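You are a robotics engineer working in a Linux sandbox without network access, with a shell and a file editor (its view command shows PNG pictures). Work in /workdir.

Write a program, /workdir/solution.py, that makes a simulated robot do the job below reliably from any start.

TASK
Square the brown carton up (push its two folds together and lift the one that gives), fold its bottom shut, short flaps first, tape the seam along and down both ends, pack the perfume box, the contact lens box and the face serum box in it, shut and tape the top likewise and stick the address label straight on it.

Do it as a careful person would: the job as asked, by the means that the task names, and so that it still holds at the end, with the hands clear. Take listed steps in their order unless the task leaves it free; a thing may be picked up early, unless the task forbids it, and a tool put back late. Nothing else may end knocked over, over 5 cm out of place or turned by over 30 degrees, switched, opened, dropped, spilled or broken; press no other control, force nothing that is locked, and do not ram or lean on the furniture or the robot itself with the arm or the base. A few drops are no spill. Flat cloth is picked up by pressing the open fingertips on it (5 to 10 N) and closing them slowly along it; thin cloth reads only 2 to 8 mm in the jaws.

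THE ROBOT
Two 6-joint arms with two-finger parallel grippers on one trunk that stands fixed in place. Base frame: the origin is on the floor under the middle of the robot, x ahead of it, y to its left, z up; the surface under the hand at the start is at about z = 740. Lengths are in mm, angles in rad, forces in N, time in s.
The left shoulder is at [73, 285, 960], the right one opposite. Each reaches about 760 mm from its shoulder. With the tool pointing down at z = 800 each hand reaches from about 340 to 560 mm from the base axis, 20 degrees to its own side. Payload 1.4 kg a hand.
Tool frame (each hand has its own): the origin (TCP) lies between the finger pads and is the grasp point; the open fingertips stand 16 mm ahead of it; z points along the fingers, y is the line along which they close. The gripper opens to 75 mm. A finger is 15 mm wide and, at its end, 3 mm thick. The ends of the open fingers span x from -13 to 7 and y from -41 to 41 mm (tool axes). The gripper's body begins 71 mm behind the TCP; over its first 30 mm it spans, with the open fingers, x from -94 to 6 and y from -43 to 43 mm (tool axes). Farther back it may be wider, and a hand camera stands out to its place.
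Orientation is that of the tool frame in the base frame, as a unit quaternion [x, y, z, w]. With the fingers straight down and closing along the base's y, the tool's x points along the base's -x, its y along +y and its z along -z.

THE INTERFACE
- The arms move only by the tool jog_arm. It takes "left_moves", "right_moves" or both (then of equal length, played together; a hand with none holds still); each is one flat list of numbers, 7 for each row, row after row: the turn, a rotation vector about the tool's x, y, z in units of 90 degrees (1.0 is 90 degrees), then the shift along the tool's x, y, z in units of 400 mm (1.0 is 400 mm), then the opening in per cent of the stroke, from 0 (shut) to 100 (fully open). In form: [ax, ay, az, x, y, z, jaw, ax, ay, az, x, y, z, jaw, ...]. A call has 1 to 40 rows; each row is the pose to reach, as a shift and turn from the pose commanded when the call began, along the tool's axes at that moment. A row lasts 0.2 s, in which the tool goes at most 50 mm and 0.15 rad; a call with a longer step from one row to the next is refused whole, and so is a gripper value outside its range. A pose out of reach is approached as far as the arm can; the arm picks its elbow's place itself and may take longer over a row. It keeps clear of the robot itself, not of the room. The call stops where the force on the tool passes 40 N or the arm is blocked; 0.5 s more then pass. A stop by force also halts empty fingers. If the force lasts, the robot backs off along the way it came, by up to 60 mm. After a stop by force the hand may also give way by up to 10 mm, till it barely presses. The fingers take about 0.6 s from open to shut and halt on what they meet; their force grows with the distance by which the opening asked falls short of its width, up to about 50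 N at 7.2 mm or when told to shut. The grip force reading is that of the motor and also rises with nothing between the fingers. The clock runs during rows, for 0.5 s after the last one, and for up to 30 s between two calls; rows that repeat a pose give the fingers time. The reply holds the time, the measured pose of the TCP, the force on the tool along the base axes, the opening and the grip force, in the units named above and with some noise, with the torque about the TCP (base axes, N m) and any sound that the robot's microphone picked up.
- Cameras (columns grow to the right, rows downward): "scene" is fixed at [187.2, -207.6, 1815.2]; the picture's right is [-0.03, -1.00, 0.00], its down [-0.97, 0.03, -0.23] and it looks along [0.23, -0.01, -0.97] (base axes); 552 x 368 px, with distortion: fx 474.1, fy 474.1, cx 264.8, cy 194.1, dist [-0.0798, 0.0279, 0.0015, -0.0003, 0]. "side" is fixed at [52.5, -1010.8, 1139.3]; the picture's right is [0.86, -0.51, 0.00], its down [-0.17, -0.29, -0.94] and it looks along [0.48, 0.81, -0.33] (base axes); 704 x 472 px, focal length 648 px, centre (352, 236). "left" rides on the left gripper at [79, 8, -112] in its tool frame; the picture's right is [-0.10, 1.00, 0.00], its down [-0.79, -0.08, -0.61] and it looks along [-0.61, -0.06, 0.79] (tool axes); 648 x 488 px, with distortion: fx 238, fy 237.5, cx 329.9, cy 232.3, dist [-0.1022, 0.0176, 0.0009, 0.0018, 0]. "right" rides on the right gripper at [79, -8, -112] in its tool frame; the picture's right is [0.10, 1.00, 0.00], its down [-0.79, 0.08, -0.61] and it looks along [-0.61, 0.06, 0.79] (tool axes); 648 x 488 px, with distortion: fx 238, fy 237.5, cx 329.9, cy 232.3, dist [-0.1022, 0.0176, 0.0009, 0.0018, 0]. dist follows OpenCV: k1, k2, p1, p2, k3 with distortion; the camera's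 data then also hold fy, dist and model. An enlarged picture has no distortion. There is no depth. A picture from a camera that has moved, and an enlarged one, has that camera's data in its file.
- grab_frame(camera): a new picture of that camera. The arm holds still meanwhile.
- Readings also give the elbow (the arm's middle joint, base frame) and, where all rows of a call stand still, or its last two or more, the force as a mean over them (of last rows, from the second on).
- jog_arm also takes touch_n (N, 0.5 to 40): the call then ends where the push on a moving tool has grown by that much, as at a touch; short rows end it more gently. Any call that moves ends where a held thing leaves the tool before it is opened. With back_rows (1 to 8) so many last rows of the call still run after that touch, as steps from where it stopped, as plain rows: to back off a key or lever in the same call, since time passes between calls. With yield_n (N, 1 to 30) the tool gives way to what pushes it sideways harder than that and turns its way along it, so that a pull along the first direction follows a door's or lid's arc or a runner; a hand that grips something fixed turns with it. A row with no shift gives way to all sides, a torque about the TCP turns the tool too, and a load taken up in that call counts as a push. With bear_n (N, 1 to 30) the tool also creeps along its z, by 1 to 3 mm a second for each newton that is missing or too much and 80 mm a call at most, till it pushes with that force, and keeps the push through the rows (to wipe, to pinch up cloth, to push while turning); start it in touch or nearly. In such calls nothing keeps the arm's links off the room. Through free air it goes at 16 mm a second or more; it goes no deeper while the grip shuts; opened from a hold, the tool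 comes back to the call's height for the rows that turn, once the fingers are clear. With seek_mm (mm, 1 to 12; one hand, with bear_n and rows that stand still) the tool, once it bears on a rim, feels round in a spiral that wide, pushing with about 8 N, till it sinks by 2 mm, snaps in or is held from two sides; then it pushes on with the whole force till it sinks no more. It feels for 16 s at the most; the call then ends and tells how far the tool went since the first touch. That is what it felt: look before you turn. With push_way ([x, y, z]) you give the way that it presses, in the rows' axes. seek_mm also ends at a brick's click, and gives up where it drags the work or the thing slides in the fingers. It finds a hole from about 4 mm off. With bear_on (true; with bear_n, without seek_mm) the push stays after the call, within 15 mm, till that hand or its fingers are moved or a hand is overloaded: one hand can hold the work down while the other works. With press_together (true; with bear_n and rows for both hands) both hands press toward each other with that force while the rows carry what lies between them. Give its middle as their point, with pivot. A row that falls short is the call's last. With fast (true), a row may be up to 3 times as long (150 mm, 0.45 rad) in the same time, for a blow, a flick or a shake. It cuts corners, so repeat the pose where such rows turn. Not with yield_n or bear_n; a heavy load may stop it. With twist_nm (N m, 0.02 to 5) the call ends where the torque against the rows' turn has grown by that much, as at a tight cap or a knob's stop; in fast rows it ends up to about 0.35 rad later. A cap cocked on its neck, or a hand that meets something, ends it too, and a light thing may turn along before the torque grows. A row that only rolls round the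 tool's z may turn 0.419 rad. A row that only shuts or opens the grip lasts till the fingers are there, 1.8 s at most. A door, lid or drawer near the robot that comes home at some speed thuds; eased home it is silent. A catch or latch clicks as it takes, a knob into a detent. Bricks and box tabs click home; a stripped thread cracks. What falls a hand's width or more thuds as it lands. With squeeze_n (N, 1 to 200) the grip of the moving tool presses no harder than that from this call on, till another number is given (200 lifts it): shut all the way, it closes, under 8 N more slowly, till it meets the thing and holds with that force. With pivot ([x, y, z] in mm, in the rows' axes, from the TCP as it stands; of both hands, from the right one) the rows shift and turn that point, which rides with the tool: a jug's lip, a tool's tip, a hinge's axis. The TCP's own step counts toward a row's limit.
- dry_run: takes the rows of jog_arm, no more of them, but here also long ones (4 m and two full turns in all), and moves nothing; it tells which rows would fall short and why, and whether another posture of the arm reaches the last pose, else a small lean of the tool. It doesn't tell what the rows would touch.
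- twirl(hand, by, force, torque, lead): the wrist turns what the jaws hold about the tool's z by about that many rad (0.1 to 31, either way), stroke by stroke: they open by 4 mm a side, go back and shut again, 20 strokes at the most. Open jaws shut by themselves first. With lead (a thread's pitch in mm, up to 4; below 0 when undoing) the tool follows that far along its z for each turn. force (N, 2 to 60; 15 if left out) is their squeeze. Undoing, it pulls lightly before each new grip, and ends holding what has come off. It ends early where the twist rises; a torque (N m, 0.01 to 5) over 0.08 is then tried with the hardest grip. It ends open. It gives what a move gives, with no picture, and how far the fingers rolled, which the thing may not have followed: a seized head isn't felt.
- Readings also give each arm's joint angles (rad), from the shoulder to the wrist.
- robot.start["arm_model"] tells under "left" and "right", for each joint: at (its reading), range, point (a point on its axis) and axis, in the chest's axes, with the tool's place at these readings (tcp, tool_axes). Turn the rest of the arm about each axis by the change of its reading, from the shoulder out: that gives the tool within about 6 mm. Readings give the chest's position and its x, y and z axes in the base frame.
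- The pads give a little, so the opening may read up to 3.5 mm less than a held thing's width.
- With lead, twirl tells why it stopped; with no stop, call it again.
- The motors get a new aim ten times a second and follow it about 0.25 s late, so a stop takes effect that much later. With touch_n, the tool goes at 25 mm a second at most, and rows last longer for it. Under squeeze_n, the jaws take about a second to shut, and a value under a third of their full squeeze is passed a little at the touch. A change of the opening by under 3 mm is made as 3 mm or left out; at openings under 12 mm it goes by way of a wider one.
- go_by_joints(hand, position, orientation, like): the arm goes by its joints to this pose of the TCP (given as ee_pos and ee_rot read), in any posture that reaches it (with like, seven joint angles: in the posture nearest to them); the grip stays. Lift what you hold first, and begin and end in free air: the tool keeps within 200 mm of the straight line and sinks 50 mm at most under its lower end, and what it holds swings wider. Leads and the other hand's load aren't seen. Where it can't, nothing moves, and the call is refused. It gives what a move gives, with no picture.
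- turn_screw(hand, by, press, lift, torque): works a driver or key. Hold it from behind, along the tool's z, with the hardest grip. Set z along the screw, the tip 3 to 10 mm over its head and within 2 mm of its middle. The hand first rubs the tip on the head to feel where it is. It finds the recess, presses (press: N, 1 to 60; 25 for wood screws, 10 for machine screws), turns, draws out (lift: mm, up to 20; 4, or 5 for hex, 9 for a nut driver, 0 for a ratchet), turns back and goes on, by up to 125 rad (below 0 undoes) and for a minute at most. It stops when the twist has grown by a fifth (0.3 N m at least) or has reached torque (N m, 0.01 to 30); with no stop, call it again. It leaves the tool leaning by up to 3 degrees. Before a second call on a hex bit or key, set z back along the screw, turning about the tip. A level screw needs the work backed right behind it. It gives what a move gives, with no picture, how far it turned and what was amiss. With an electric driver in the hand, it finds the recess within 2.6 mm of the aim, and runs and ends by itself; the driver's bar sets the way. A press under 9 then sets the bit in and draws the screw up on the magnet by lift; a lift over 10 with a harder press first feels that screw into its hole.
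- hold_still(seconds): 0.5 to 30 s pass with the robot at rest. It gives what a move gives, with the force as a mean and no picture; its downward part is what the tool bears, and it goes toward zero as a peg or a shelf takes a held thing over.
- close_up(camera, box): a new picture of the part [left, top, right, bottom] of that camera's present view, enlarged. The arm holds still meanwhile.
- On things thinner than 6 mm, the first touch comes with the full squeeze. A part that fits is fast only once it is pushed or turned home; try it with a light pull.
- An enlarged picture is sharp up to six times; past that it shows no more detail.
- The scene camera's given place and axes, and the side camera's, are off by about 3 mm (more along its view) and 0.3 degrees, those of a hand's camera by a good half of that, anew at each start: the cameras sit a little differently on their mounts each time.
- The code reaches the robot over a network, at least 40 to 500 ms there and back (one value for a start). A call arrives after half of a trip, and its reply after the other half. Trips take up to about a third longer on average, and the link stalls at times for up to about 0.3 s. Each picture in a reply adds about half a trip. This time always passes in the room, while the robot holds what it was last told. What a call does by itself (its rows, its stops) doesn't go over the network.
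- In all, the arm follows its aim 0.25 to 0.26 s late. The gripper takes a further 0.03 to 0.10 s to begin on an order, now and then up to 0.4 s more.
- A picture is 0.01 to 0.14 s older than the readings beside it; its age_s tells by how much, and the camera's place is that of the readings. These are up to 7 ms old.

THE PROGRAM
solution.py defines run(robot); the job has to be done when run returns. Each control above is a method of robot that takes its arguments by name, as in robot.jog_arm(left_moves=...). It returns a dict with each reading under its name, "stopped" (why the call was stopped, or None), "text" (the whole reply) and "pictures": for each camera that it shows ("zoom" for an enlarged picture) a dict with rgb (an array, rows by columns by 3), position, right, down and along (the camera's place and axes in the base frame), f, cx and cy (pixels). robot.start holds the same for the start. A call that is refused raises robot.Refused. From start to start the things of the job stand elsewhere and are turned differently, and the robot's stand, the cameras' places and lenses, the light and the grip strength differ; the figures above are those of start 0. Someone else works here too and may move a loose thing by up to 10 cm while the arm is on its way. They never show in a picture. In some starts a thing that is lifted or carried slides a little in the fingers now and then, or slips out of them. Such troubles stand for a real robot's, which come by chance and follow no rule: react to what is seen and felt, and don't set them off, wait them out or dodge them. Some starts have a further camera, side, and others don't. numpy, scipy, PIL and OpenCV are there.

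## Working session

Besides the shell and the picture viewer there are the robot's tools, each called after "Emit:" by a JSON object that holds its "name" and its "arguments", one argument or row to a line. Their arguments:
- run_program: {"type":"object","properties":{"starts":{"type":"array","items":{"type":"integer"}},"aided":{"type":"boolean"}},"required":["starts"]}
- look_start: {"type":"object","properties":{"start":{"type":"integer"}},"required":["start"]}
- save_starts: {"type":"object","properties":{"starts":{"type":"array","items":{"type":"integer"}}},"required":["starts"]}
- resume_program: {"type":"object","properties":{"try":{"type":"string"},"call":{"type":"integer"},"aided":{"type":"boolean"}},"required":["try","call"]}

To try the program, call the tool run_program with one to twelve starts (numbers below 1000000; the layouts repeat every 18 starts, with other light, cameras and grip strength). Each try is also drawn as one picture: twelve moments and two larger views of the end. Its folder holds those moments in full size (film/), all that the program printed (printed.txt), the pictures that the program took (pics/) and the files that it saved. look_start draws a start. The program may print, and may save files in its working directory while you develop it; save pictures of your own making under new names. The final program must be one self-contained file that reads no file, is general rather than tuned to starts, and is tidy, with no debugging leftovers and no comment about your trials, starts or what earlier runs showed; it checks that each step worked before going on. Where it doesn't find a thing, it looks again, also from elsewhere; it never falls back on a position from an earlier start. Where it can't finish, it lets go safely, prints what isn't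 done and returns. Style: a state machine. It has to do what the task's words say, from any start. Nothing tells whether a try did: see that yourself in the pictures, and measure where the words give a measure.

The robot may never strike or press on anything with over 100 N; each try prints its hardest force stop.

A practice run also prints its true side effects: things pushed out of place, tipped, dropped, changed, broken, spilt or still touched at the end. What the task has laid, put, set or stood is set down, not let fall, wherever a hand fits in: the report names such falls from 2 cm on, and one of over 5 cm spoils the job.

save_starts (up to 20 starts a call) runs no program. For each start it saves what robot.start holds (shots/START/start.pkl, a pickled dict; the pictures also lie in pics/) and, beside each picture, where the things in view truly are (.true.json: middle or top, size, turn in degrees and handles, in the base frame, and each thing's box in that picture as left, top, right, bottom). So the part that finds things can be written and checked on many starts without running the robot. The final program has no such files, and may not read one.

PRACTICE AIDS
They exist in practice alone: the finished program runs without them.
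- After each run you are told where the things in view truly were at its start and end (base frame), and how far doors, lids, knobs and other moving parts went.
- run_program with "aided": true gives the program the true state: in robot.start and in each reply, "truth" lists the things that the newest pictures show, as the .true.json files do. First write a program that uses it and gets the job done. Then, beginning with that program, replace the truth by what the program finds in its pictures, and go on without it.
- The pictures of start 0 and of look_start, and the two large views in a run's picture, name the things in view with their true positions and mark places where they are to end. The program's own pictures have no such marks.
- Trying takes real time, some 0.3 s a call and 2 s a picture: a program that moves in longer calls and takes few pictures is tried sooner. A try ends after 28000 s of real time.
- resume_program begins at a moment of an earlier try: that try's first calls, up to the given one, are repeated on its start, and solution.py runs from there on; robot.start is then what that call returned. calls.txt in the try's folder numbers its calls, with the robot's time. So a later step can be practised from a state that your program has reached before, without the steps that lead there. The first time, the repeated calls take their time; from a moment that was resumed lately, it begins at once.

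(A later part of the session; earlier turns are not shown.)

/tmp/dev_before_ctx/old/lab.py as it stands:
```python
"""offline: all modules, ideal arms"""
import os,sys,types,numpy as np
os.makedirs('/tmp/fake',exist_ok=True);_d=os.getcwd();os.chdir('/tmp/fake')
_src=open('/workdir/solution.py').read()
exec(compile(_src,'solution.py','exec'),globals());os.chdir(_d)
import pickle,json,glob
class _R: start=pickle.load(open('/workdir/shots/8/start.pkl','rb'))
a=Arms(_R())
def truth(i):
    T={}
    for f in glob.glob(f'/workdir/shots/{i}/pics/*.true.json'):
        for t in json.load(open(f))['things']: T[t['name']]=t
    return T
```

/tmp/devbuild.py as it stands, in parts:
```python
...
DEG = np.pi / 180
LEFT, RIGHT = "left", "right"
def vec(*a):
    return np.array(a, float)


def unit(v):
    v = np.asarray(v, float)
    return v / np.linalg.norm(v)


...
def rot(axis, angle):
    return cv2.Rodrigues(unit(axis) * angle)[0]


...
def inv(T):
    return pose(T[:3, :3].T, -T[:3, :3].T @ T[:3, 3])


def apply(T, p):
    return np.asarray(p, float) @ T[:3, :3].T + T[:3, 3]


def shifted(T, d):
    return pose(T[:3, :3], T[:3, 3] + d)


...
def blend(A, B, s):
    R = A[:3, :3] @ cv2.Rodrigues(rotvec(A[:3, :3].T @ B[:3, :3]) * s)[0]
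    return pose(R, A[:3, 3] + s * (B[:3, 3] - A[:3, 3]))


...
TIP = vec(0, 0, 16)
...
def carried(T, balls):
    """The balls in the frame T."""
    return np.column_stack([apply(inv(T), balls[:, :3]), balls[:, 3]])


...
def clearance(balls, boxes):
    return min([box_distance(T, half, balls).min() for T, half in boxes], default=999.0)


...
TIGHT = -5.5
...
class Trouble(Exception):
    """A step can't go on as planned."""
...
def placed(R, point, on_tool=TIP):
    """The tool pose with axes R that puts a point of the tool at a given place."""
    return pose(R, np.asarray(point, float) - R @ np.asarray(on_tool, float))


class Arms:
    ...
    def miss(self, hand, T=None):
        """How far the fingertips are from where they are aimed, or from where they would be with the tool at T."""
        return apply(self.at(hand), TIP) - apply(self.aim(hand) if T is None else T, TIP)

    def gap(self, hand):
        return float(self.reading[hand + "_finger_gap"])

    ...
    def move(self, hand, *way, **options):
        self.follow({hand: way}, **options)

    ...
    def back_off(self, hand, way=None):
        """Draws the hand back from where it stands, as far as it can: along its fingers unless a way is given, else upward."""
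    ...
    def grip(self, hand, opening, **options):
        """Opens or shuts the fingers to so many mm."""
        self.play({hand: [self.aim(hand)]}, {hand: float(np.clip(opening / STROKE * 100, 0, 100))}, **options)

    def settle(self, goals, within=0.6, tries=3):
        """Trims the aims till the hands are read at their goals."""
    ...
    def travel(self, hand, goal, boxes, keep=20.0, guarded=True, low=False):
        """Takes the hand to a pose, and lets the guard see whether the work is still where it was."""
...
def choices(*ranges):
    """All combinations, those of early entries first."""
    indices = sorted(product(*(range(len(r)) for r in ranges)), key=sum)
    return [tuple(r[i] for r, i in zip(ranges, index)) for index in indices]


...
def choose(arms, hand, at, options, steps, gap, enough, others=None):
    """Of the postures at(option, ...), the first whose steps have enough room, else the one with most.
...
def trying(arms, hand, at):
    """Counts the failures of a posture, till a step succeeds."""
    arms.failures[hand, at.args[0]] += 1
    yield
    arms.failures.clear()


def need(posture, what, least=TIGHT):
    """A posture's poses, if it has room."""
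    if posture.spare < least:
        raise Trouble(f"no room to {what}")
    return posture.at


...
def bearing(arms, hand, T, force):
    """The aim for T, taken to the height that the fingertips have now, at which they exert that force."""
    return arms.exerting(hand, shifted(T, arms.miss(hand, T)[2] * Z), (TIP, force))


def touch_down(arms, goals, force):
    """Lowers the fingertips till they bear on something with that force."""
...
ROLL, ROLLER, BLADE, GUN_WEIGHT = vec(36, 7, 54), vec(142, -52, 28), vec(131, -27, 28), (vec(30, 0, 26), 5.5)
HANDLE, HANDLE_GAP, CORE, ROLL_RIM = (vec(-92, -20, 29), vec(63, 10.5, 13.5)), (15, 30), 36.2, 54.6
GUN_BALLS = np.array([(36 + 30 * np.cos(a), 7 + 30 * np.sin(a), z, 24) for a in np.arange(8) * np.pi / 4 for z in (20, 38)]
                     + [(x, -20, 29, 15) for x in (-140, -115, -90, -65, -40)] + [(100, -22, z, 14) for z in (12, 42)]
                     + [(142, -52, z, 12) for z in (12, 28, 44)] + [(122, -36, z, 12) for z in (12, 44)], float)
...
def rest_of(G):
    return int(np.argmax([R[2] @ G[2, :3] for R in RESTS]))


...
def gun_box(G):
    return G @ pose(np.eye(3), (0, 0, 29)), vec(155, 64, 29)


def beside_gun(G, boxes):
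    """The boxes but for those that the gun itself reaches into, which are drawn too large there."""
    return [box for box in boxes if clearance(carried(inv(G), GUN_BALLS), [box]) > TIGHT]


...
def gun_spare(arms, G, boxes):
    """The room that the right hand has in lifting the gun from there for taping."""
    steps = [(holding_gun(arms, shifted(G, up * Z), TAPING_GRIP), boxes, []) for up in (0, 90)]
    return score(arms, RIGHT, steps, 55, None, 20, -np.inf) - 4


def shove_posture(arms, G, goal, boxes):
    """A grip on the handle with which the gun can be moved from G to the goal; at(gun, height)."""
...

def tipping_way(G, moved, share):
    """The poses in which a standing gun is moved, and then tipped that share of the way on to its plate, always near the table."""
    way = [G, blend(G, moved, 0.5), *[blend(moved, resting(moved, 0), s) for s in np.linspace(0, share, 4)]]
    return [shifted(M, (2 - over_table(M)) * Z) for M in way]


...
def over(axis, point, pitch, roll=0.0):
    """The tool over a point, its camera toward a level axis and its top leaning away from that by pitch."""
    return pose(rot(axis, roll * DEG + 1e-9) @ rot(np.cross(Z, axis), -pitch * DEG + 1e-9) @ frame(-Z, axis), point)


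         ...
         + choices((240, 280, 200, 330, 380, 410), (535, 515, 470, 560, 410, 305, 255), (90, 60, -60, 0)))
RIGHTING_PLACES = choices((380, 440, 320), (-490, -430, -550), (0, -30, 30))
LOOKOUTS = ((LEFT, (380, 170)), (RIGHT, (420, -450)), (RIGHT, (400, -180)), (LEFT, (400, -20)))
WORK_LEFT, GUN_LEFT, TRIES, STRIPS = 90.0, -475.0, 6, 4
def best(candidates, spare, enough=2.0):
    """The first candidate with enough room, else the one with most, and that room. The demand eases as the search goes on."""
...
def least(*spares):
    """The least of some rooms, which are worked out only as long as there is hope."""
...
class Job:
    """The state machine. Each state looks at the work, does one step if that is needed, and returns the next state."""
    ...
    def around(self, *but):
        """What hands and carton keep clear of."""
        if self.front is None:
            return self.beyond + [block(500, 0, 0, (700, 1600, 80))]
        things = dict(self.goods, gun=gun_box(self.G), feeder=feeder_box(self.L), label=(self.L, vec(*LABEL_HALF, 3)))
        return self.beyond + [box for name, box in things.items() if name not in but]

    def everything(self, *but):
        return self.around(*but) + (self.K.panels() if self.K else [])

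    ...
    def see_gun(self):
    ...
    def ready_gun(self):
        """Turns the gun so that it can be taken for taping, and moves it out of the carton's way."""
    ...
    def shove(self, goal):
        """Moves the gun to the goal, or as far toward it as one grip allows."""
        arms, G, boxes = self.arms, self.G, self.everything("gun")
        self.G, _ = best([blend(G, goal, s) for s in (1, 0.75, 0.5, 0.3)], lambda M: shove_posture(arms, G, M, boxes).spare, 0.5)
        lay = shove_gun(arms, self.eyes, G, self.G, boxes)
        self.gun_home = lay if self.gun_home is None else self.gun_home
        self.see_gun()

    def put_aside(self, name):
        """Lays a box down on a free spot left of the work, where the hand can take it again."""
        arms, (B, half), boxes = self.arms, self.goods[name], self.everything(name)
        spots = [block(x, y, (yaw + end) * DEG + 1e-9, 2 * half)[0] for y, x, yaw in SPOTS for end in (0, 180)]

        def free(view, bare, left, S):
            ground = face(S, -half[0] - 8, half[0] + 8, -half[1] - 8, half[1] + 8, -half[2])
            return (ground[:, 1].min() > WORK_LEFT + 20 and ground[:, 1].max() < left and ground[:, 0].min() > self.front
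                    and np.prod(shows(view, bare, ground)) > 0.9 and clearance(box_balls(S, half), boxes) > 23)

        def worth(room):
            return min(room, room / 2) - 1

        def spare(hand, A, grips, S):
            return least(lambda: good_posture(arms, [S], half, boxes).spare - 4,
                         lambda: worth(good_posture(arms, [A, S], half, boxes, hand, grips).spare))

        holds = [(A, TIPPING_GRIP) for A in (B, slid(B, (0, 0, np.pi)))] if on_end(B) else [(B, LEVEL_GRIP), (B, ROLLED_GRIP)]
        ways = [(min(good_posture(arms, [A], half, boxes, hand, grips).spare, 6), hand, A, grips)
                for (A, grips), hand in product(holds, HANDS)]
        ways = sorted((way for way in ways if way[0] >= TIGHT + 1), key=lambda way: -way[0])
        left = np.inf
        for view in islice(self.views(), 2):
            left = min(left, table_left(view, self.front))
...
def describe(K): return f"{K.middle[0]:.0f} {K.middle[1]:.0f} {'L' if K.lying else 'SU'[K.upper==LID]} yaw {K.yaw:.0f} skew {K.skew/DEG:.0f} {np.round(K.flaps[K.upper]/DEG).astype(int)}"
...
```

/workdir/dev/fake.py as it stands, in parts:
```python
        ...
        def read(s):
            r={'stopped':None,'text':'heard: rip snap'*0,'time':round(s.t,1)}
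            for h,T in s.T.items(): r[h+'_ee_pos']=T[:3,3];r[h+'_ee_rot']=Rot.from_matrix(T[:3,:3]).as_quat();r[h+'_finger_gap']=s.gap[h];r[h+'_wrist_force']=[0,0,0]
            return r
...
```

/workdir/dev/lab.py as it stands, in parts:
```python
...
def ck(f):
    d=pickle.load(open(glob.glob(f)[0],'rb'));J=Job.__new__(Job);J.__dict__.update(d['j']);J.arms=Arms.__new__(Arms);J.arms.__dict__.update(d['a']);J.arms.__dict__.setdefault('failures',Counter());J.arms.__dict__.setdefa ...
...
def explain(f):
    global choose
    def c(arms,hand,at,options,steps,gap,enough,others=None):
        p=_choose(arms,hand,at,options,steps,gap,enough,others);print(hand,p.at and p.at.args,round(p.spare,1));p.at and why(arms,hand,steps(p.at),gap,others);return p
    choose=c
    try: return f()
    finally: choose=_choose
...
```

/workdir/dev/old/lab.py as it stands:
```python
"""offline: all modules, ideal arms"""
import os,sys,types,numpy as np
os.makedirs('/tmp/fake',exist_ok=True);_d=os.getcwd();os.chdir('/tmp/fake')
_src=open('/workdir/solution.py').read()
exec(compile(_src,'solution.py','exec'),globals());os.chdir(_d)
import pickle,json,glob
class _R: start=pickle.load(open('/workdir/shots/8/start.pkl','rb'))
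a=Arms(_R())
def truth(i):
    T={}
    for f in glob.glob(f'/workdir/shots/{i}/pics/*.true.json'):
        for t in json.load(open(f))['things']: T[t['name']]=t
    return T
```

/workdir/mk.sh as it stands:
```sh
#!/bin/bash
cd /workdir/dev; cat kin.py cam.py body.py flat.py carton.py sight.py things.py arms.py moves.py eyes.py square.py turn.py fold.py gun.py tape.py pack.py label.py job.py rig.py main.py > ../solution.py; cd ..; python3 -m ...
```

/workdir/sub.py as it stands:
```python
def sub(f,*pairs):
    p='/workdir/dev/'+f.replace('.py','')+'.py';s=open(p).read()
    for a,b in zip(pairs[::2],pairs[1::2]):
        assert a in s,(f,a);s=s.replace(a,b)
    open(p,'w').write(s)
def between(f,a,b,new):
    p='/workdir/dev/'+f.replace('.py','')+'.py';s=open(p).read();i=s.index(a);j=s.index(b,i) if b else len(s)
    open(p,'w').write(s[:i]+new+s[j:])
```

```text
truly, at the start (base frame, mm): brown carton middle [343.0, -190.0, 742.0], turned -95.0 degrees; perfume box middle [325.0, 132.0, 758.0], turned -164.0 degrees; brown carton inside top [299.0, -186.0, 818.0], turned -95.0 degrees; contact lens box middle [422.0, 24.0, 753.0], turned 85.0 degrees; face serum box middle [423.0, 293.0, 757.0], turned -72.0 degrees; address label middle [528.0, 90.0, 815.0], turned -81.0 degrees; brown carton left wall middle [346.0, -160.0, 748.0], turned to 2.0 degrees (shut 90.0, open 0.0); brown carton left bottom flap middle [261.0, -153.0, 748.0], turned to 0.0 degrees (shut 90.0, open 0.0); brown carton front bottom flap middle [255.0, -182.0, 742.0], turned to 0.0 degrees (shut 90.0, open 0.0); brown carton back wall middle [330.0, -340.0, 751.0], turned to 178.0 degrees (shut 90.0, open 0.0); brown carton left top flap middle [430.0, -168.0, 748.0], turned to 0.0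 degrees (shut 90.0, open 0.0); brown carton front top flap middle [432.0, -198.0, 742.0], turned to 0.0 degrees (shut 90.0, open 0.0); brown carton back bottom flap middle [241.0, -332.0, 751.0], turned to 0.0 degrees (shut 90.0, open 0.0); brown carton back top flap middle [418.0, -348.0, 751.0], turned to 0.0 degrees (shut 90.0, open 0.0); label feeder middle [560.0, 95.0, 777.0], turned -81.0 degrees; red tape gun middle [434.0, -571.0, 769.0], turned 21.0 degrees
truly, at the end (base frame, mm): brown carton middle [436.0, -219.0, 792.0], turned -62.0 degrees; perfume box middle [378.0, -254.0, 765.0], turned -61.0 degrees; brown carton inside top [369.0, -255.0, 748.0], turned -62.0 degrees; contact lens box middle [325.0, -285.0, 760.0], turned -62.0 degrees; face serum box middle [422.0, -234.0, 764.0], turned 119.0 degrees; address label middle [337.0, -274.0, 845.0], turned -152.0 degrees; red tape gun middle [432.0, -578.0, 769.0], turned 22.0 degrees; brown carton back wall middle [302.0, -294.0, 792.0], turned to 91.2 degrees (shut 90.0, open 0.0); brown carton back top flap middle [336.0, -276.0, 843.0], turned to 90.2 degrees (shut 90.0, open 0.0); brown carton right top flap middle [401.0, -317.0, 839.0], turned to 89.9 degrees (shut 90.0, open 0.0); brown carton right wall middle [420.0, -351.0, 792.0], turned to 88.8 degrees (shut 90.0, open 0.0); brown carton back bottom flap middle [336.0, -276.0, 742.0], turned to 90.0 degrees (shut 90.0, open 0.0)
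truly, parts that move: brown carton left wall turns from 90 (shut) to 0 (open) degrees: 2 at the start, 2 to 135 on the way, 88.8 at the end; brown carton left bottom flap turns from 90 (shut) to 0 (open) degrees: 0 at the start, 0 to 139.9 on the way, 89.7 at the end; brown carton front bottom flap turns from 90 (shut) to 0 (open) degrees: 0 at the start, -22.9 to 90.3 on the way, 90 at the end; brown carton back wall turns from 90 (shut) to 0 (open) degrees: 178 at the start, 45 to 178 on the way, 91.2 at the end; brown carton left top flap turns from 90 (shut) to 0 (open) degrees: 0 at the start, -1.4 to 139.6 on the way, 89.9 at the end; brown carton front top flap turns from 90 (shut) to 0 (open) degrees: 0 at the start, -22.9 to 90.3 on the way, 90.2 at the end; brown carton back bottom flap turns from 90 (shut) to 0 (open) degrees: 0 at the start, -28.1 to 90.3 on the way, 90 at the end; brown carton back top flap turns from 90 (shut) to 0 (open) degrees: 0 at the start, -21.2 to 90.3 on the way, 90.2 at the end
pack: the perfume box isn't where it was

start 9061: the program ran to its end; ended at 898 s after 464 calls; force stops 0; side effects: none; picture: runs/124_start9061/film.png
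truly, at the start (base frame, mm): brown carton middle [400.0, -65.0, 742.0], turned -90.0 degrees; perfume box middle [387.0, 112.0, 758.0], turned 179.0 degrees; brown carton inside top [355.0, -65.0, 818.0], turned -90.0 degrees; contact lens box middle [488.0, 273.0, 753.0], turned 177.0 degrees; face serum box middle [404.0, 296.0, 757.0], turned -89.0 degrees; address label middle [498.0, 150.0, 815.0], turned -90.0 degrees; brown carton left bottom flap middle [315.0, -35.0, 748.0], turned to 0.0 degrees (shut 90.0, open 0.0); brown carton front bottom flap middle [311.0, -65.0, 742.0], turned to 0.0 degrees (shut 90.0, open 0.0); brown carton left wall middle [400.0, -35.0, 748.0], turned to 2.0 degrees (shut 90.0, open 0.0); brown carton back bottom flap middle [311.0, -215.0, 751.0], turned to 0.0 degrees (shut 90.0, open 0.0); label feeder middle [531.0, 150.0, 777.0], turned -90.0 degrees; brown carton right bottom flap middle [315.0, -245.0, 744.0], turned to -0.0 degrees (shut 90.0, open 0.0); brown carton back wall middle [400.0, -215.0, 751.0], turned to 178.0 degrees (shut 90.0, open 0.0); brown carton left top flap middle [485.0, -35.0, 748.0], turned to 0.0 degrees (shut 90.0, open 0.0); brown carton front top flap middle [489.0, -65.0, 742.0], turned to 0.0 degrees (shut 90.0, open 0.0); brown carton right wall middle [400.0, -245.0, 744.0], turned to 2.0 degrees (shut 90.0, open 0.0)
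truly, at the end (base frame, mm): brown carton middle [295.0, -287.0, 866.0], turned -47.0 degrees; perfume box middle [332.0, 162.0, 758.0], turned -149.0 degrees; brown carton inside top [351.0, -235.0, 911.0], turned -47.0 degrees; contact lens box middle [488.0, 273.0, 753.0], turned 177.0 degrees; face serum box middle [404.0, 296.0, 757.0], turned -89.0 degrees; address label middle [498.0, 150.0, 815.0], turned -90.0 degrees; brown carton front bottom flap middle [314.0, -269.0, 944.0], turned to 44.5 degrees (shut 90.0, open 0.0); brown carton front top flap middle [295.0, -287.0, 778.0], turned to 0.2 degrees (shut 90.0, open 0.0); brown carton right bottom flap middle [400.0, -286.0, 915.0], turned to 88.1 degrees (shut 90.0, open 0.0); brown carton right wall middle [425.0, -314.0, 866.0], turned to 88.6 degrees (shut 90.0, open 0.0); brown carton right top flap middle [425.0, -314.0, 782.0], turned to 0.8 degrees (shut 90.0, open 0.0); brown carton left bottom flap middle [305.0, -186.0, 915.0], turned to 87.7 degrees (shut 90.0, open 0.0)
truly, parts that move: brown carton left bottom flap turns from 90 (shut) to 0 (open) degrees: 0 at the start, 0 to 139.8 on the way, 87.7 at the end; brown carton front bottom flap turns from 90 (shut) to 0 (open) degrees: 0 at the start, -26.6 to 78.1 on the way, 44.5 at the end; brown carton left wall turns from 90 (shut) to 0 (open) degrees: 2 at the start, 2 to 135 on the way, 88.6 at the end; brown carton back bottom flap turns from 90 (shut) to 0 (open) degrees: 0 at the start, -14.7 to 77.9 on the way, 44.9 at the end; brown carton right bottom flap turns from 90 (shut) to 0 (open) degrees: -0 at the start, -0 to 146.4 on the way, 88.1 at the end; brown carton back wall turns from 90 (shut) to 0 (open) degrees: 178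 at the start, 45 to 178 on the way, 91.4 at the end; brown carton left top flap turns from 90 (shut) to 0 (open) degrees: 0 at the start, 0 to 0 on the way, 0 at the end; brown carton front top flap turns from 90 (shut) to 0 (open) degrees: 0 at the start, -0.1 to 2.1 on the way, 0.2 at the end
tape: stopped in row 32 (right hand): the held thing left the tool
tape: no room to move the tape gun
tape: no room to move the tape gun
tape: no room to move the tape gun
tape: no room to move the tape gun
tape: no room to move the tape gun
tape: no room to move the tape gun
tape: no room to move the tape gun
tape: no room to move the tape gun
tape: I didn't manage to tape the bottom

start 9062: the program ran to its end; ended at 1733 s after 978 calls; force stops 0; side effects: none; picture: runs/124_start9062/film.png
truly, at the start (base frame, mm): brown carton middle [340.0, -108.0, 742.0], turned -78.0 degrees; perfume box middle [357.0, 194.0, 758.0], turned 119.0 degrees; brown carton inside top [297.0, -117.0, 818.0], turned -78.0 degrees; contact lens box middle [272.0, 184.0, 753.0], turned 96.0 degrees; face serum box middle [526.0, 264.0, 757.0], turned -100.0 degrees; address label middle [535.0, 101.0, 815.0], turned -118.0 degrees; brown carton left wall middle [334.0, -79.0, 748.0], turned to 2.0 degrees (shut 90.0, open 0.0); brown carton left bottom flap middle [251.0, -96.0, 748.0], turned to 0.0 degrees (shut 90.0, open 0.0); brown carton front bottom flap middle [253.0, -126.0, 742.0], turned to 0.0 degrees (shut 90.0, open 0.0); brown carton left top flap middle [417.0, -62.0, 748.0], turned to 0.0 degrees (shut 90.0, open 0.0); brown carton front top flap middle [427.0, -91.0, 742.0], turned to 0.0 degrees (shut 90.0, open 0.0); brown carton back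 wall middle [370.0, -255.0, 751.0], turned to 178.0 degrees (shut 90.0, open 0.0); brown carton back bottom flap middle [283.0, -273.0, 751.0], turned to 0.0 degrees (shut 90.0, open 0.0); brown carton back top flap middle [457.0, -238.0, 751.0], turned to 0.0 degrees (shut 90.0, open 0.0); brown carton right wall middle [376.0, -285.0, 744.0], turned to 2.0 degrees (shut 90.0, open 0.0); brown carton right bottom flap middle [293.0, -302.0, 744.0], turned to -0.0 degrees (shut 90.0, open 0.0)
truly, at the end (base frame, mm): brown carton middle [424.0, -87.0, 792.0], turned -52.0 degrees; perfume box middle [373.0, -134.0, 765.0], turned -52.0 degrees; brown carton inside top [363.0, -134.0, 748.0], turned -52.0 degrees; contact lens box middle [328.0, -169.0, 760.0], turned 122.0 degrees; face serum box middle [413.0, -108.0, 764.0], turned 128.0 degrees; address label middle [332.0, -159.0, 845.0], turned -142.0 degrees; red tape gun middle [456.0, -496.0, 769.0], turned 22.0 degrees
truly, parts that move: brown carton left wall turns from 90 (shut) to 0 (open) degrees: 2 at the start, 2 to 135 on the way, 89.1 at the end; brown carton left bottom flap turns from 90 (shut) to 0 (open) degrees: 0 at the start, 0 to 138.2 on the way, 89.7 at the end; brown carton front bottom flap turns from 90 (shut) to 0 (open) degrees: 0 at the start, -24.9 to 90.3 on the way, 90 at the end; brown carton left top flap turns from 90 (shut) to 0 (open) degrees: 0 at the start, 0 to 138.2 on the way, 89.9 at the end; brown carton front top flap turns from 90 (shut) to 0 (open) degrees: 0 at the start, -20.5 to 90.3 on the way, 90.2 at the end; brown carton back wall turns from 90 (shut) to 0 (open) degrees: 178 at the start, 45 to 178 on the way, 90.9 at the end; brown carton back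 bottom flap turns from 90 (shut) to 0 (open) degrees: 0 at the start, -14.3 to 90.3 on the way, 90 at the end; brown carton back top flap turns from 90 (shut) to 0 (open) degrees: 0 at the start, -21.5 to 90.3 on the way, 90.3 at the end
pack: the face serum box isn't where it was
pack: the boxes in the carton leave no room

start 9063: the program ran to its end; ended at 2043 s after 1004 calls; force stops 0; side effects: none; picture: runs/124_start9063/film.png
truly, at the start (base frame, mm): brown carton middle [379.0, -207.0, 742.0], turned -80.0 degrees; perfume box middle [392.0, 32.0, 758.0], turned -9.0 degrees; brown carton inside top [335.0, -214.0, 818.0], turned -80.0 degrees; contact lens box middle [308.0, 148.0, 753.0], turned 18.0 degrees; face serum box middle [498.0, 141.0, 757.0], turned -77.0 degrees; address label middle [508.0, -18.0, 815.0], turned -83.0 degrees; brown carton left bottom flap middle [290.0, -192.0, 748.0], turned to 0.0 degrees (shut 90.0, open 0.0); brown carton front bottom flap middle [292.0, -222.0, 742.0], turned to 0.0 degrees (shut 90.0, open 0.0); brown carton left wall middle [374.0, -177.0, 748.0], turned to 2.0 degrees (shut 90.0, open 0.0); brown carton left top flap middle [458.0, -162.0, 748.0], turned to 0.0 degrees (shut 90.0, open 0.0); brown carton front top flap middle [467.0, -191.0, 742.0], turned to 0.0 degrees (shut 90.0, open 0.0); brown carton back bottom flap middle [317.0, -370.0, 751.0], turned to 0.0 degrees (shut 90.0, open 0.0); brown carton back wall middle [405.0, -354.0, 751.0], turned to 178.0 degrees (shut 90.0, open 0.0); brown carton right bottom flap middle [327.0, -398.0, 744.0], turned to -0.0 degrees (shut 90.0, open 0.0); brown carton right wall middle [410.0, -384.0, 744.0], turned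 to 2.0 degrees (shut 90.0, open 0.0); brown carton back top flap middle [493.0, -339.0, 751.0], turned to 0.0 degrees (shut 90.0, open 0.0)
truly, at the end (base frame, mm): brown carton middle [457.0, -239.0, 792.0], turned -76.0 degrees; perfume box middle [392.0, -263.0, 765.0], turned 104.0 degrees; brown carton inside top [382.0, -257.0, 748.0], turned -76.0 degrees; contact lens box middle [334.0, -280.0, 760.0], turned 104.0 degrees; face serum box middle [441.0, -254.0, 764.0], turned 104.0 degrees; address label middle [350.0, -273.0, 846.0], turned -166.0 degrees; brown carton right wall middle [408.0, -362.0, 792.0], turned to 89.0 degrees (shut 90.0, open 0.0); brown carton right top flap middle [398.0, -325.0, 839.0], turned to 89.9 degrees (shut 90.0, open 0.0); brown carton back wall middle [308.0, -277.0, 792.0], turned to 91.0 degrees (shut 90.0, open 0.0); red tape gun middle [483.0, -603.0, 769.0], turned -7.0 degrees; brown carton back top flap middle [345.0, -268.0, 843.0], turned to 90.2 degrees (shut 90.0, open 0.0); brown carton right bottom flap middle [398.0, -325.0, 745.0], turned to 89.7 degrees (shut 90.0, open 0.0); folded pyjama top middle [420.0, 897.0, 771.0], turned -89.0 degrees; brown carton back bottom flap middle [345.0, -268.0, 742.0], turned to 90.0 degrees (shut 90.0, open 0.0); folded pyjama top middle [412.0, 900.0, 750.0], turned -91.0 degrees
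truly, parts that move: brown carton left bottom flap turns from 90 (shut) to 0 (open) degrees: 0 at the start, 0 to 141.3 on the way, 89.7 at the end; brown carton front bottom flap turns from 90 (shut) to 0 (open) degrees: 0 at the start, -24.5 to 90.3 on the way, 90 at the end; brown carton left wall turns from 90 (shut) to 0 (open) degrees: 2 at the start, 2 to 135 on the way, 89 at the end; brown carton left top flap turns from 90 (shut) to 0 (open) degrees: 0 at the start, 0 to 143.4 on the way, 89.9 at the end; brown carton front top flap turns from 90 (shut) to 0 (open) degrees: 0 at the start, -34.1 to 90.3 on the way, 90.2 at the end; brown carton back bottom flap turns from 90 (shut) to 0 (open) degrees: 0 at the start, -28.3 to 90.3 on the way, 90 at the end; brown carton back wall turns from 90 (shut) to 0 (open) degrees: 178 at the start, 45 to 178 on the way, 91 at the end; brown carton right bottom flap turns from 90 (shut) to 0 (open) degrees: -0 at the start, -0 to 145.4 on the way, 89.7 at the end
tape: the tape gun has slid in the fingers

start 9064: the program ran to its end; ended at 1628 s after 956 calls; force stops 0; side effects: none; picture: runs/124_start9064/film.png
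truly, at the start (base frame, mm): brown carton middle [390.0, -74.0, 742.0], turned -124.0 degrees; perfume box middle [240.0, 118.0, 758.0], turned 168.0 degrees; brown carton inside top [353.0, -49.0, 818.0], turned -124.0 degrees; contact lens box middle [336.0, 159.0, 753.0], turned -84.0 degrees; face serum box middle [448.0, 312.0, 757.0], turned 167.0 degrees; address label middle [482.0, 176.0, 815.0], turned -94.0 degrees; brown carton front bottom flap middle [316.0, -24.0, 742.0], turned to 0.0 degrees (shut 90.0, open 0.0); brown carton left bottom flap middle [336.0, -1.0, 748.0], turned to 0.0 degrees (shut 90.0, open 0.0); brown carton left wall middle [407.0, -49.0, 748.0], turned to 2.0 degrees (shut 90.0, open 0.0); brown carton back bottom flap middle [232.0, -147.0, 751.0], turned to 0.0 degrees (shut 90.0, open 0.0); brown carton back wall middle [305.0, -198.0, 751.0], turned to 178.0 degrees (shut 90.0, open 0.0); brown carton right bottom flap middle [218.0, -174.0, 744.0], turned to -0.0 degrees (shut 90.0, open 0.0); brown carton left top flap middle [477.0, -97.0, 748.0], turned to 0.0 degrees (shut 90.0, open 0.0); brown carton front top flap middle [463.0, -124.0, 742.0], turned to 0.0 degrees (shut 90.0, open 0.0); brown carton right wall middle [288.0, -223.0, 744.0], turned to 2.0 degrees (shut 90.0, open 0.0); brown carton back top flap middle [378.0, -248.0, 751.0], turned to 0.0 degrees (shut 90.0, open 0.0)
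truly, at the end (base frame, mm): brown carton middle [414.0, -90.0, 792.0], turned -51.0 degrees; perfume box middle [367.0, -141.0, 765.0], turned -50.0 degrees; brown carton inside top [354.0, -138.0, 748.0], turned -51.0 degrees; contact lens box middle [316.0, -175.0, 760.0], turned 130.0 degrees; face serum box middle [404.0, -108.0, 764.0], turned -51.0 degrees; address label middle [330.0, -168.0, 845.0], turned -141.0 degrees; red tape gun middle [374.0, -427.0, 769.0], turned -1.0 degrees
truly, parts that move: brown carton front bottom flap turns from 90 (shut) to 0 (open) degrees: 0 at the start, -25 to 90.3 on the way, 90 at the end; brown carton left bottom flap turns from 90 (shut) to 0 (open) degrees: 0 at the start, 0 to 142.9 on the way, 89.7 at the end; brown carton left wall turns from 90 (shut) to 0 (open) degrees: 2 at the start, 2 to 135 on the way, 88.5 at the end; brown carton back bottom flap turns from 90 (shut) to 0 (open) degrees: 0 at the start, -15.6 to 90.3 on the way, 90 at the end; brown carton back wall turns from 90 (shut) to 0 (open) degrees: 178 at the start, 45 to 178 on the way, 91.5 at the end; brown carton right bottom flap turns from 90 (shut) to 0 (open) degrees: -0 at the start, -0 to 143 on the way, 89.7 at the end; brown carton left top flap turns from 90 (shut) to 0 (open) degrees: 0 at the start, 0 to 141.9 on the way, 89.9 at the end; brown carton front top flap turns from 90 (shut) to 0 (open) degrees: 0 at the start, -24.6 to 90.3 on the way, 90.2 at the end
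```

```bash
cd /workdir; r=runs/124_start9061; grep -n "" $r/log.txt | sed -n '/^[0-9]*:tape/,$p' | head -24 | cut -c1-200; ls $r/*.ck | tail -30 | xargs -n1 basename | tr '\n' ' '; python3 - <<'E'
import cv2,glob,numpy as np
fs=sorted(glob.glob('runs/124_start9061/v*trouble.png'))[:2]
f=sorted(glob.glob('runs/124_start9061/pics/*scene.png'),key=lambda f:int(f.split('/')[-1].split('_')[0]))[-1]
cv2.imwrite('/tmp/a.png',np.hstack([cv2.resize(cv2.imread(x),(552,368)) for x in fs+[f]]))
E
sed -n '/    def tape(/,/    def check_tape/p' dev/job.py;  sed -n '/    def return_gun/,/^    def [a-z]*(/p' dev/job.py | head -24
```

```text
98:tape n=339 t=693 cpu=93
99:  . place 345 -235 S yaw 43 skew 88 [44 87 44 87] 0
100:  . seen 307 -236 S yaw 44 skew 88 [44 87 43 87] 0.91
101:  . seen 348 -236 S yaw 43 skew 88 [43 87 43 87] 0.87
102:  . see gun 0.76 0.64
103:!! tape no room to move the tape gun ['ready_gun', 'shove', 'shove_gun', 'need'] 374
104:  . TROUBLE tape no room to move the tape gun
105:  . seen 348 -236 S yaw 43 skew 88 [43 87 43 87] 0.87
106:  . see gun 0.78 0.64
107:  . on end? contact lens box 0.65 0.07
108:tape n=385 t=788 cpu=112
109:  . see gun 0.78 0.64
110:!! tape no room to move the tape gun ['ready_gun', 'shove', 'shove_gun', 'need'] 387
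111:  . TROUBLE tape no room to move the tape gun
112:  . seen 348 -236 S yaw 43 skew 88 [43 87 43 87] 0.86
113:  . see gun 0.78 0.64
114:  . on end? contact lens box 0.69 0.17
115:tape n=396 t=788 cpu=119
116:  . see gun 0.78 0.64
117:!! tape no room to move the tape gun ['ready_gun', 'shove', 'shove_gun', 'need'] 398
118:  . TROUBLE tape no room to move the tape gun
119:  . seen 348 -236 S yaw 43 skew 88 [43 87 43 87] 0.86
120:  . see gun 0.78 0.64
121:  . on end? contact lens box 0.65 0.17
calibrate_23.ck calibrate_41.ck calibrate_5.ck clear_table_52.ck clear_table_75.ck find_flat_0.ck fold_longs_264.ck fold_longs_286.ck fold_shorts_220.ck fold_shorts_242.ck lay_ready_123.ck lay_ready_97.ck square_128.ck square_182.ck stand_up_193.ck tape_339.ck tape_385.ck tape_396.ck tape_407.ck tape_418.ck tape_429.ck tape_440.ck tape_451.ck tape_462.ck     def tape(self):
        arms, end = self.arms, self.K.upper
        self.attempt(f"tape the {END_NAMES[end]}", 9)
        self.K.flaps[end][::2] = np.minimum(self.K.flaps[end][::2], (GABLE + 10) * DEG)
        self.bring(TAPING_PLACES, lambda N: taping_spare(arms, N, self.around("gun")))
        self.see_gun()
        self.ready_gun()
        self.grip = TAPING_GRIP
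        self.G, self.grip = take_gun(arms, self.eyes, self.G, self.everything("gun"))
        self.gun_taken, self.gun_home = self.G, self.G if self.gun_home is None else self.gun_home
        if slid_in_hand(self.grip):
            raise Trouble("the tape gun has slid in the fingers")
        self.K.skew = np.pi / 2
        taper = Taper(arms, self.eyes, self.K, self.grip, self.around("gun"))
        try:
            taper.lay()
        finally:
            self.grip = taper.grip
        self.counts["strips", end] += 1
        return self.check_tape

    def return_gun(self):
        put_gun(self.arms, self.eyes, self.G, self.grip, self.everything("gun"))
        self.grip = None

    def see_tail(self, hand):
        """The share of tape on the end wall at that hand's side, in a list that is empty if the wall can't be seen."""
        for _ in range(2):
            with suppress(Trouble):
                return [tail_taped(self.eyes, self.K, hand, self.everything())]
            self.park()
        print(f"I couldn't get a look at the tape on the {hand} end wall.")
        return []

    def check_tape(self):
    def return_gun(self):
        put_gun(self.arms, self.eyes, self.G, self.grip, self.everything("gun"))
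        self.grip = None

    def see_tail(self, hand):
        """The share of tape on the end wall at that hand's side, in a list that is empty if the wall can't be seen."""
        for _ in range(2):
            with suppress(Trouble):
                return [tail_taped(self.eyes, self.K, hand, self.everything())]
            self.park()
        print(f"I couldn't get a look at the tape on the {hand} end wall.")
        return []

    def check_tape(self):
        self.attempt("see the tape", 16)
        if self.grip is not None:
            self.return_gun()
        view = self.see().view
        K = self.K
        shares = [seam_taped(view, K), *[share for hand in HANDS for share in self.see_tail(hand)]]
        note("tape", *shares)
        if min(shares) < 0.7 and self.counts["strips", K.upper] < STRIPS:
            print(f"The tape on the {END_NAMES[K.upper]} isn't whole; I lay another strip.")
            return self.tape
```

View /tmp/a.png

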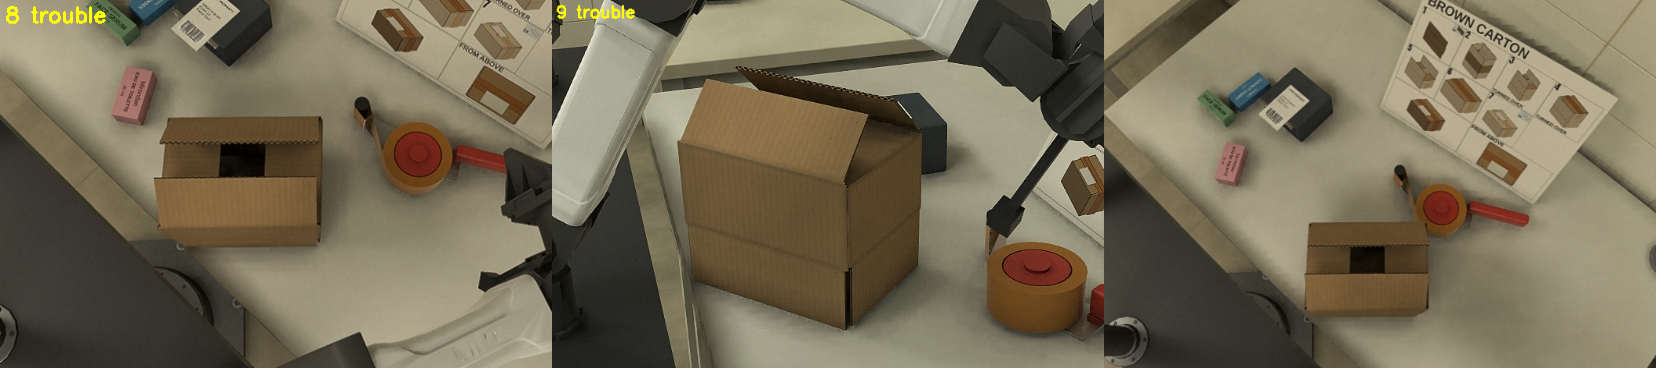

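```bash
cd /workdir; r=runs/124_start9061; sed -n 84,97p $r/log.txt | cut -c1-220; cat > /tmp/t.py <<'E'
exec(open('/workdir/dev/lab.py').read())
J=ck('runs/124_start9061/tape_385.ck')
for n in('G','gun_taken','gun_home'):
    G=getattr(J,n);print(n,G[:3,3].round(),round(np.degrees(np.arctan2(G[1,0],G[0,0]))),rest_of(G),apply(G,HANDLE[0]).round())
print(J.front,describe(J.K),GUN_LEFT)
boxes=J.everything('gun')
print('gun spare',gun_spare(J.arms,J.G,boxes))
explain(lambda:shove_posture(J.arms,J.G,J.G,boxes))
explain(lambda:shove_posture(J.arms,J.G,J.G,J.around('gun')))
E
python3 /tmp/t.py
```

```text
  . place 365 -140 S yaw 38 skew 88 [45 87 44 87] 5
  . seen 366 -143 S yaw 39 skew 88 [43 87 44 87] 0.88
  . see gun 0.6 0.71
  . gun [ 414.2 -479.   736.8] 0.84 1.0
  . gun [ 413.1 -479.6  737.9] 0.53 1.0
  . grip [ 0.   0.3  0.   1.   0.3 -0.3]
  .thud
   TEXT[324] stopped in row 32 (right hand): the held thing left the tool; the commanded pose is now the measured one
!! tape stopped in row 32 (right hand): the held thing left the tool ['lay', 'travel', 'follow', 'play'] 324
  . TROUBLE tape stopped in row 32 (right hand): the held thing left the tool
  . seen 339 -105 S yaw 43 skew 89 [44 87 44 87] 0.91
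  . seen 339 -105 S yaw 43 skew 88 [44 87 44 87] 0.91
  . see gun 0.77 0.65
  . on end? contact lens box 0.62 0.08
G [ 580. -283.  740.] 117 0 [ 639. -356.  769.]
gun_taken [ 413. -480.  738.] 27 0 [ 340. -539.  767.]
gun_home [ 415. -474.  742.] 10 0 [ 328. -509.  771.]
205.0 348 -236 S yaw 43 skew 88 [43 87 43 87] -475.0
gun spare -72.12810205380754
right (((-1, 25, -58), -34),) -54.2
  0 reach -36 j5 avoid -54(box0,ball57) touch 23(box0,ball0) own 185 
  1 reach -36 j5 avoid -54(box0,ball57) touch 93(box0,ball0) own 182 
  2 reach -36 j5 avoid -54(box0,ball57) touch 23(box0,ball0) own 185 
  3 reach -36 j5 avoid -54(box0,ball57) touch 93(box0,ball0) own 182 
right (((-1, 25, -58), -34),) -54.2
  0 reach -36 j5 avoid -54(box0,ball57) touch 23(box0,ball0) own 185 
  1 reach -36 j5 avoid -54(box0,ball57) touch 93(box0,ball0) own 182 
  2 reach -36 j5 avoid -54(box0,ball57) touch 23(box0,ball0) own 185 
  3 reach -36 j5 avoid -54(box0,ball57) touch 93(box0,ball0) own 182 
```

```bash
cd /workdir; grep -h -A7 "^def over(\|^def down(\|^def bearing(\|^def need(\|^def slid(\|^def offset(" dev/*.py | grep -v "^$\|^--"; sed -n '/^def push_posture/,/^def [a-z_]*(arms, eyes/p' dev/pack.py | head -42; sed -n 14,46p dev/moves.py; sed -n '/    def tidy/,/    def let_go/p' dev/job.py | head -30
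```

```text
def down(yaw=0.0, pitch=0.0, roll=0.0):
    """Tool axes pointing down, turned by yaw; the fingers lean outward by pitch and to the left by roll (degrees)."""
    return rot(Z, yaw * DEG) @ rot(Y, -pitch * DEG) @ rot(X, roll * DEG) @ np.diag([-1.0, 1, -1])
def parking(hand, eye):
    """A pose beside the trunk, swung back as far as is needed for the arm not to hide the table from the camera at eye."""
    rays = np.array([unit(vec(x, y, TABLE) - eye) for x in range(230, 601, 60) for y in range(-650, 400, 70)])
def slid(C, x):
    """C moved over the table by x, y and turned about its own origin."""
    return pose(rot(Z, x[2]) @ C[:3, :3], C[:3, 3] + vec(x[0], x[1], 0))
def box_edges(middle, half, eye, step=4.0):
    """Points on the outline of a box as seen from the eye, with the directions along the outline and outward."""
    parts = []
def offset(A, B):
    """How far a thing of the carton's size moves between two poses."""
    return np.dot(apart(A, B), (1, 150))
def near(K):
    """Places round the one that the carton has."""
    return choices(K.middle[0] + vec(0, -20, 20, -40, 40), K.middle[1] + vec(0, 30, -30, 60), K.yaw + vec(0, -10, 10, -20))
def need(posture, what, least=TIGHT):
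    """A posture's poses, if it has room."""
    if posture.spare < least:
        raise Trouble(f"no room to {what}")
    return posture.at
def leaning(away, lean, x):
def bearing(arms, hand, T, force):
    """The aim for T, taken to the height that the fingertips have now, at which they exert that force."""
    return arms.exerting(hand, shifted(T, arms.miss(hand, T)[2] * Z), (TIP, force))
def touch_down(arms, goals, force):
    """Lowers the fingertips till they bear on something with that force."""
    for _ in range(8):
def over(axis, point, pitch, roll=0.0):
    """The tool over a point, its camera toward a level axis and its top leaning away from that by pitch."""
    return pose(rot(axis, roll * DEG + 1e-9) @ rot(np.cross(Z, axis), -pitch * DEG + 1e-9) @ frame(-Z, axis), point)
def grip_height(half):
    return max(2 * half[2] - 8, 22)
def push_posture(arms, hand, B, half, far, boxes):
    """Fingertips behind a box that is to be pushed so far along its length; at(distance gone, height)."""
    way = B[:3, 0] * np.sign(far)

    def at(option, gone, up=0):
        return placed(over(way, B[:3, 3], *option)[:3, :3], B[:3, 3] + (gone - half[0]) * way + (12 + up - half[2]) * Z, (5, 0, 16))

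    stops = [*product((-20, abs(far)), (0, 70, 35)), (abs(far) / 2, 0)]
    options = choices((10, 25, 0, 40), (0, 12, -12, 25, -25))
    return choose(arms, hand, at, options, lambda at: [(at(*stop), boxes, []) for stop in stops], 14, 8)


def push_box(arms, hand, box, far, boxes):
    at = need(push_posture(arms, hand, *box, far, boxes), "push a box")
    arms.grip(hand, 14, squeeze_n=200)
    arms.travel(hand, at(-20, 70), boxes + [box], keep=15, guarded=False)
    if arms.lower(hand, [at(-20, up) for up in (35, 20, 8, 0)]):
        arms.move(hand, at(abs(far)), at(abs(far) - 10), speed=40)
    arms.back_off(hand, Z)


def release(arms, hand, opening):
    arms.grip(hand, opening, squeeze_n=200)
    arms.load[hand] = None


def set_aside(arms, hand, at, B, half, boxes):
    """Sets the held box down on the table at B."""
    arms.travel(hand, at(B, 70), boxes, keep=15, guarded=False)
    arms.settle({hand: at(B, 70)}, tries=1)
    arms.lower(hand, [shifted(arms.aim(hand), -down * Z) for down in (40, 60, 70)], 50)
    release(arms, hand, 2 * half[1] + 20)
    arms.back_off(hand, Z)


def in_carton(K, across, z):
    """The left hand in the open carton, so far beyond its middle."""
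    point = vec(*K.middle[:2], z) + across * K.far - (OFF_MIDDLE + 3) * K.left
    return over(-K.left, point, PACKING_PITCH, 10 + 0.38 * across)


def packing_spare(arms, K, boxes):
    """The least of reach margin (in half degrees) and clearance (mm) over steps: (pose, boxes to avoid, boxes the tip may touch)."""
    worst = enough
    for T, _, _ in steps:
        worst = min(worst, arms.solve(hand, T)[1] / DEG * 2 - 6)
        if worst <= beat:
            return worst
    for T, avoid, touch in steps:
        balls = arms.balls(hand, T, gap)
        depth = (balls[:, :3] - T[:3, 3]) @ T[:3, 2] + balls[:, 3]
        hind = balls[(depth < -12) | (np.arange(len(balls)) >= 2 * len(FINGER))]
        worst = min(worst, clearance(balls, avoid), clearance(hind, touch + [TOP]), arms.own_room(hand, T, balls))
        if others is not None:
            worst = min(worst, ball_clearance(balls, others) - 10)
        if worst <= beat:
            break
    return worst


def choose(arms, hand, at, options, steps, gap, enough, others=None):
    """Of the postures at(option, ...), the first whose steps have enough room, else the one with most.

    One that keeps failing counts for less each time.
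    """
    top, best_merit = Posture(-np.inf, None), -np.inf
    for option in options:
        posture = partial(at, option)
        spare = score(arms, hand, steps(posture), gap, others, enough, best_merit)
        merit = max(spare - 5 * max(arms.failures[hand, option] - 1, 0), min(spare, TIGHT + 2))
        if merit > best_merit:
            top, best_merit = Posture(spare, posture), merit
        if merit >= enough:
            break
    return top
    def tidy(self):
        """Puts the gun back as it lay, and takes the hands away."""
        self.attempt("put the tape gun back")
        self.see_gun()
        self.right_gun()
        far, turn = apart(self.G, self.gun_home)
        if far > 20 or turn > 12 * DEG:
            self.shove(self.gun_home)
            return self.tidy
        self.park()
        self.tidied = True
        return None

    # -------- trouble

    def let_go(self, anywhere):
```

```bash
cd /workdir; cat > /tmp/e.py <<'E'
from sub import *
sub('gun','''def tipping_way(G, moved, share):''','''def drag_posture(arms, G, goal, boxes):
    """Fingertips on either side of the knob on the roll's hub; at(gun, height)."""

    def at(option, gun, up=0):
        pitch, heading = option
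        return placed(over(rot(Z, heading * DEG + 1e-9)[:, 0], ROLL, pitch)[:3, :3], apply(gun, ROLL) + up * Z, TIP)

    def steps(at):
        return [(at(M, up), beside_gun(M, boxes), boxes) for M, up in (*product((G, goal), (0, 50)), (blend(G, goal, 0.5), 0))]

    return choose(arms, RIGHT, at, choices((0, -15, 15, -30, 30, -45, 45), (180, 135, -135, 90, -90, 45, -45, 0)), steps, 44, 8)


def drag_gun(arms, G, goal, boxes):
    """Presses on the roll and drags the gun over the table."""
    at = need(drag_posture(arms, G, goal, boxes), "drag the tape gun")
    with trying(arms, RIGHT, at):
        arms.grip(RIGHT, 44, squeeze_n=200)
        arms.travel(RIGHT, at(G, 50), beside_gun(G, boxes) + [gun_box(G)], keep=15, guarded=False)
        arms.move(RIGHT, at(G, 10), speed=50)
        arms.settle({RIGHT: at(G, 10)}, 1.5)
        touch_down(arms, {RIGHT: at(G)}, 8)
        arms.grip(RIGHT, 0)
        for s in np.linspace(0, 1, 11)[1:]:
            T = at(blend(G, goal, s))
            note("drag", arms.miss(RIGHT, T), arms.gap(RIGHT))
            if abs(arms.miss(RIGHT, T)[2]) > 12:
                raise Trouble("the fingertips aren't on the tape gun's roll")
            arms.move(RIGHT, bearing(arms, RIGHT, T, 8 * unit(goal[:3, 3] - G[:3, 3]) - 14 * Z), speed=40)
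        arms.move(RIGHT, arms.at(RIGHT), speed=40)
    arms.grip(RIGHT, 44)
    arms.back_off(RIGHT, Z)


def tipping_way(G, moved, share):''')
sub('job','''RIGHTING_PLACES =''','''DRAGS = choices((-100, -60, -140, -180, -20, 50, 100), (-120, -60, -180, 0, -240, 70))
RIGHTING_PLACES =''',
'''        """Moves the gun to the goal, or as far toward it as one grip allows."""
        arms, G, boxes = self.arms, self.G, self.everything("gun")
        self.G, _ = best([blend(G, goal, s) for s in (1, 0.75, 0.5, 0.3)], lambda M: shove_posture(arms, G, M, boxes).spare, 0.5)
        lay = shove_gun(arms, self.eyes, G, self.G, boxes)
        self.gun_home = lay if self.gun_home is None else self.gun_home
        self.see_gun()
''','''        """Moves the gun to the goal, or as far toward it as one grip allows."""
        arms, G, boxes = self.arms, self.G, self.everything("gun")
        self.G, room = best([blend(G, goal, s) for s in (1, 0.75, 0.5, 0.3)], lambda M: shove_posture(arms, G, M, boxes).spare, 0.5)
        if room < TIGHT:
            self.G = G
            self.drag(goal)
        lay = G if room < TIGHT else shove_gun(arms, self.eyes, G, self.G, boxes)
        self.gun_home = lay if self.gun_home is None else self.gun_home
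        self.see_gun()

    def drag(self, goal):
        """Drags a gun whose handle can't be taken to a place from which it can be moved on toward the goal."""
        arms, G, boxes = self.arms, self.G, self.everything("gun")

        def room_at(M, boxes):
            return clearance(carried(inv(M), GUN_BALLS), boxes)

        def spare(M):
            return least(lambda: apply(M, GUN_BALLS[:, :3])[:, 0].min() - self.front - 30, lambda: room_at(M, boxes),
                         lambda: min(room_at(blend(G, M, s), beside_gun(G, boxes)) for s in (0.25, 0.5, 0.75)) + 3,
                         lambda: drag_posture(arms, G, M, boxes).spare,
                         lambda: shove_posture(arms, M, blend(M, goal, 0.3), boxes).spare - 3)

        M, room = best((shifted(G, vec(dx, dy, 0)) for dx, dy in DRAGS), spare)
        note("drag to", M[:2, 3] - G[:2, 3], room)
        if room < TIGHT - 3:
            raise Trouble("no room to move the tape gun")
        drag_gun(arms, G, M, boxes)
        self.G = M
''')
E
PYTHONPATH=. python3 /tmp/e.py; ./mk.sh; cp solution.py /tmp/devbuild.py; ls runs/119_start9035/tape*.ck runs/119_start9040/*.ck | xargs -n1 basename | tr '\n' ' '; cat > /tmp/t.py <<'E'
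exec(open('/workdir/dev/lab.py').read())
import time
note=lambda *a:print('  .',*a)
def drag_gun(arms,G,M,boxes): p=drag_posture(arms,G,M,boxes);print('   DRAG',p.at.args,p.spare)
def shove_gun(arms,eyes,G,M,boxes): p=shove_posture(arms,G,M,boxes);print('   shove',M[:2,3],np.degrees(np.arctan2(M[1,0],M[0,0])).round(),p.spare);return G
Job.see_gun=lambda s:None
for f in ('124_start9061/tape_339','124_start9061/tape_385','119_start9035/tape_426'):
    J=ck(f'runs/{f}.ck');J.eyes=None;t=time.time();print(f,J.G[:2,3],describe(J.K))
    try: J.ready_gun()
    except Trouble as e: print(e)
    print(round(time.time()-t))
E
python3 /tmp/t.py
```

```text
tape_358.ck tape_379.ck tape_398.ck tape_426.ck tape_454.ck tape_481.ck tape_509.ck tape_527.ck tape_545.ck calibrate_23.ck calibrate_41.ck calibrate_5.ck check_tape_462.ck check_tape_508.ck clear_table_52.ck clear_table_75.ck find_flat_0.ck fold_longs_264.ck fold_longs_286.ck fold_shorts_220.ck fold_shorts_242.ck lay_ready_123.ck lay_ready_97.ck square_128.ck square_182.ck stand_up_193.ck tape_337.ck turn_over_513.ck turn_over_536.ck turn_over_546.ck turn_over_556.ck turn_over_566.ck turn_over_576.ck turn_over_586.ck turn_over_596.ck turn_over_606.ck 124_start9061/tape_339 [ 579.6 -283.1] 339 -105 S yaw 43 skew 88 [44 87 44 87]
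  . drag to [-100. -120.] 5
   DRAG ((-45, 180),) 8
   shove [ 413.1 -479.6] 27.0 7.744150062724657
1
124_start9061/tape_385 [ 579.6 -283.1] 348 -236 S yaw 43 skew 88 [43 87 43 87]
  . drag to [ -60. -180.] 3.9374573424652866
   DRAG ((-45, -135),) 3.9374573424652866
   shove [ 413.1 -479.6] 27.0 1.084443407787341
2
119_start9035/tape_426 [ 621.7 -476. ] 403 -142 S yaw 44 skew 89 [43 87 44 87]
   shove [ 473.4 -639.4] 33.0 8
   shove [ 424.  -693.9] 12.0 8
0
```

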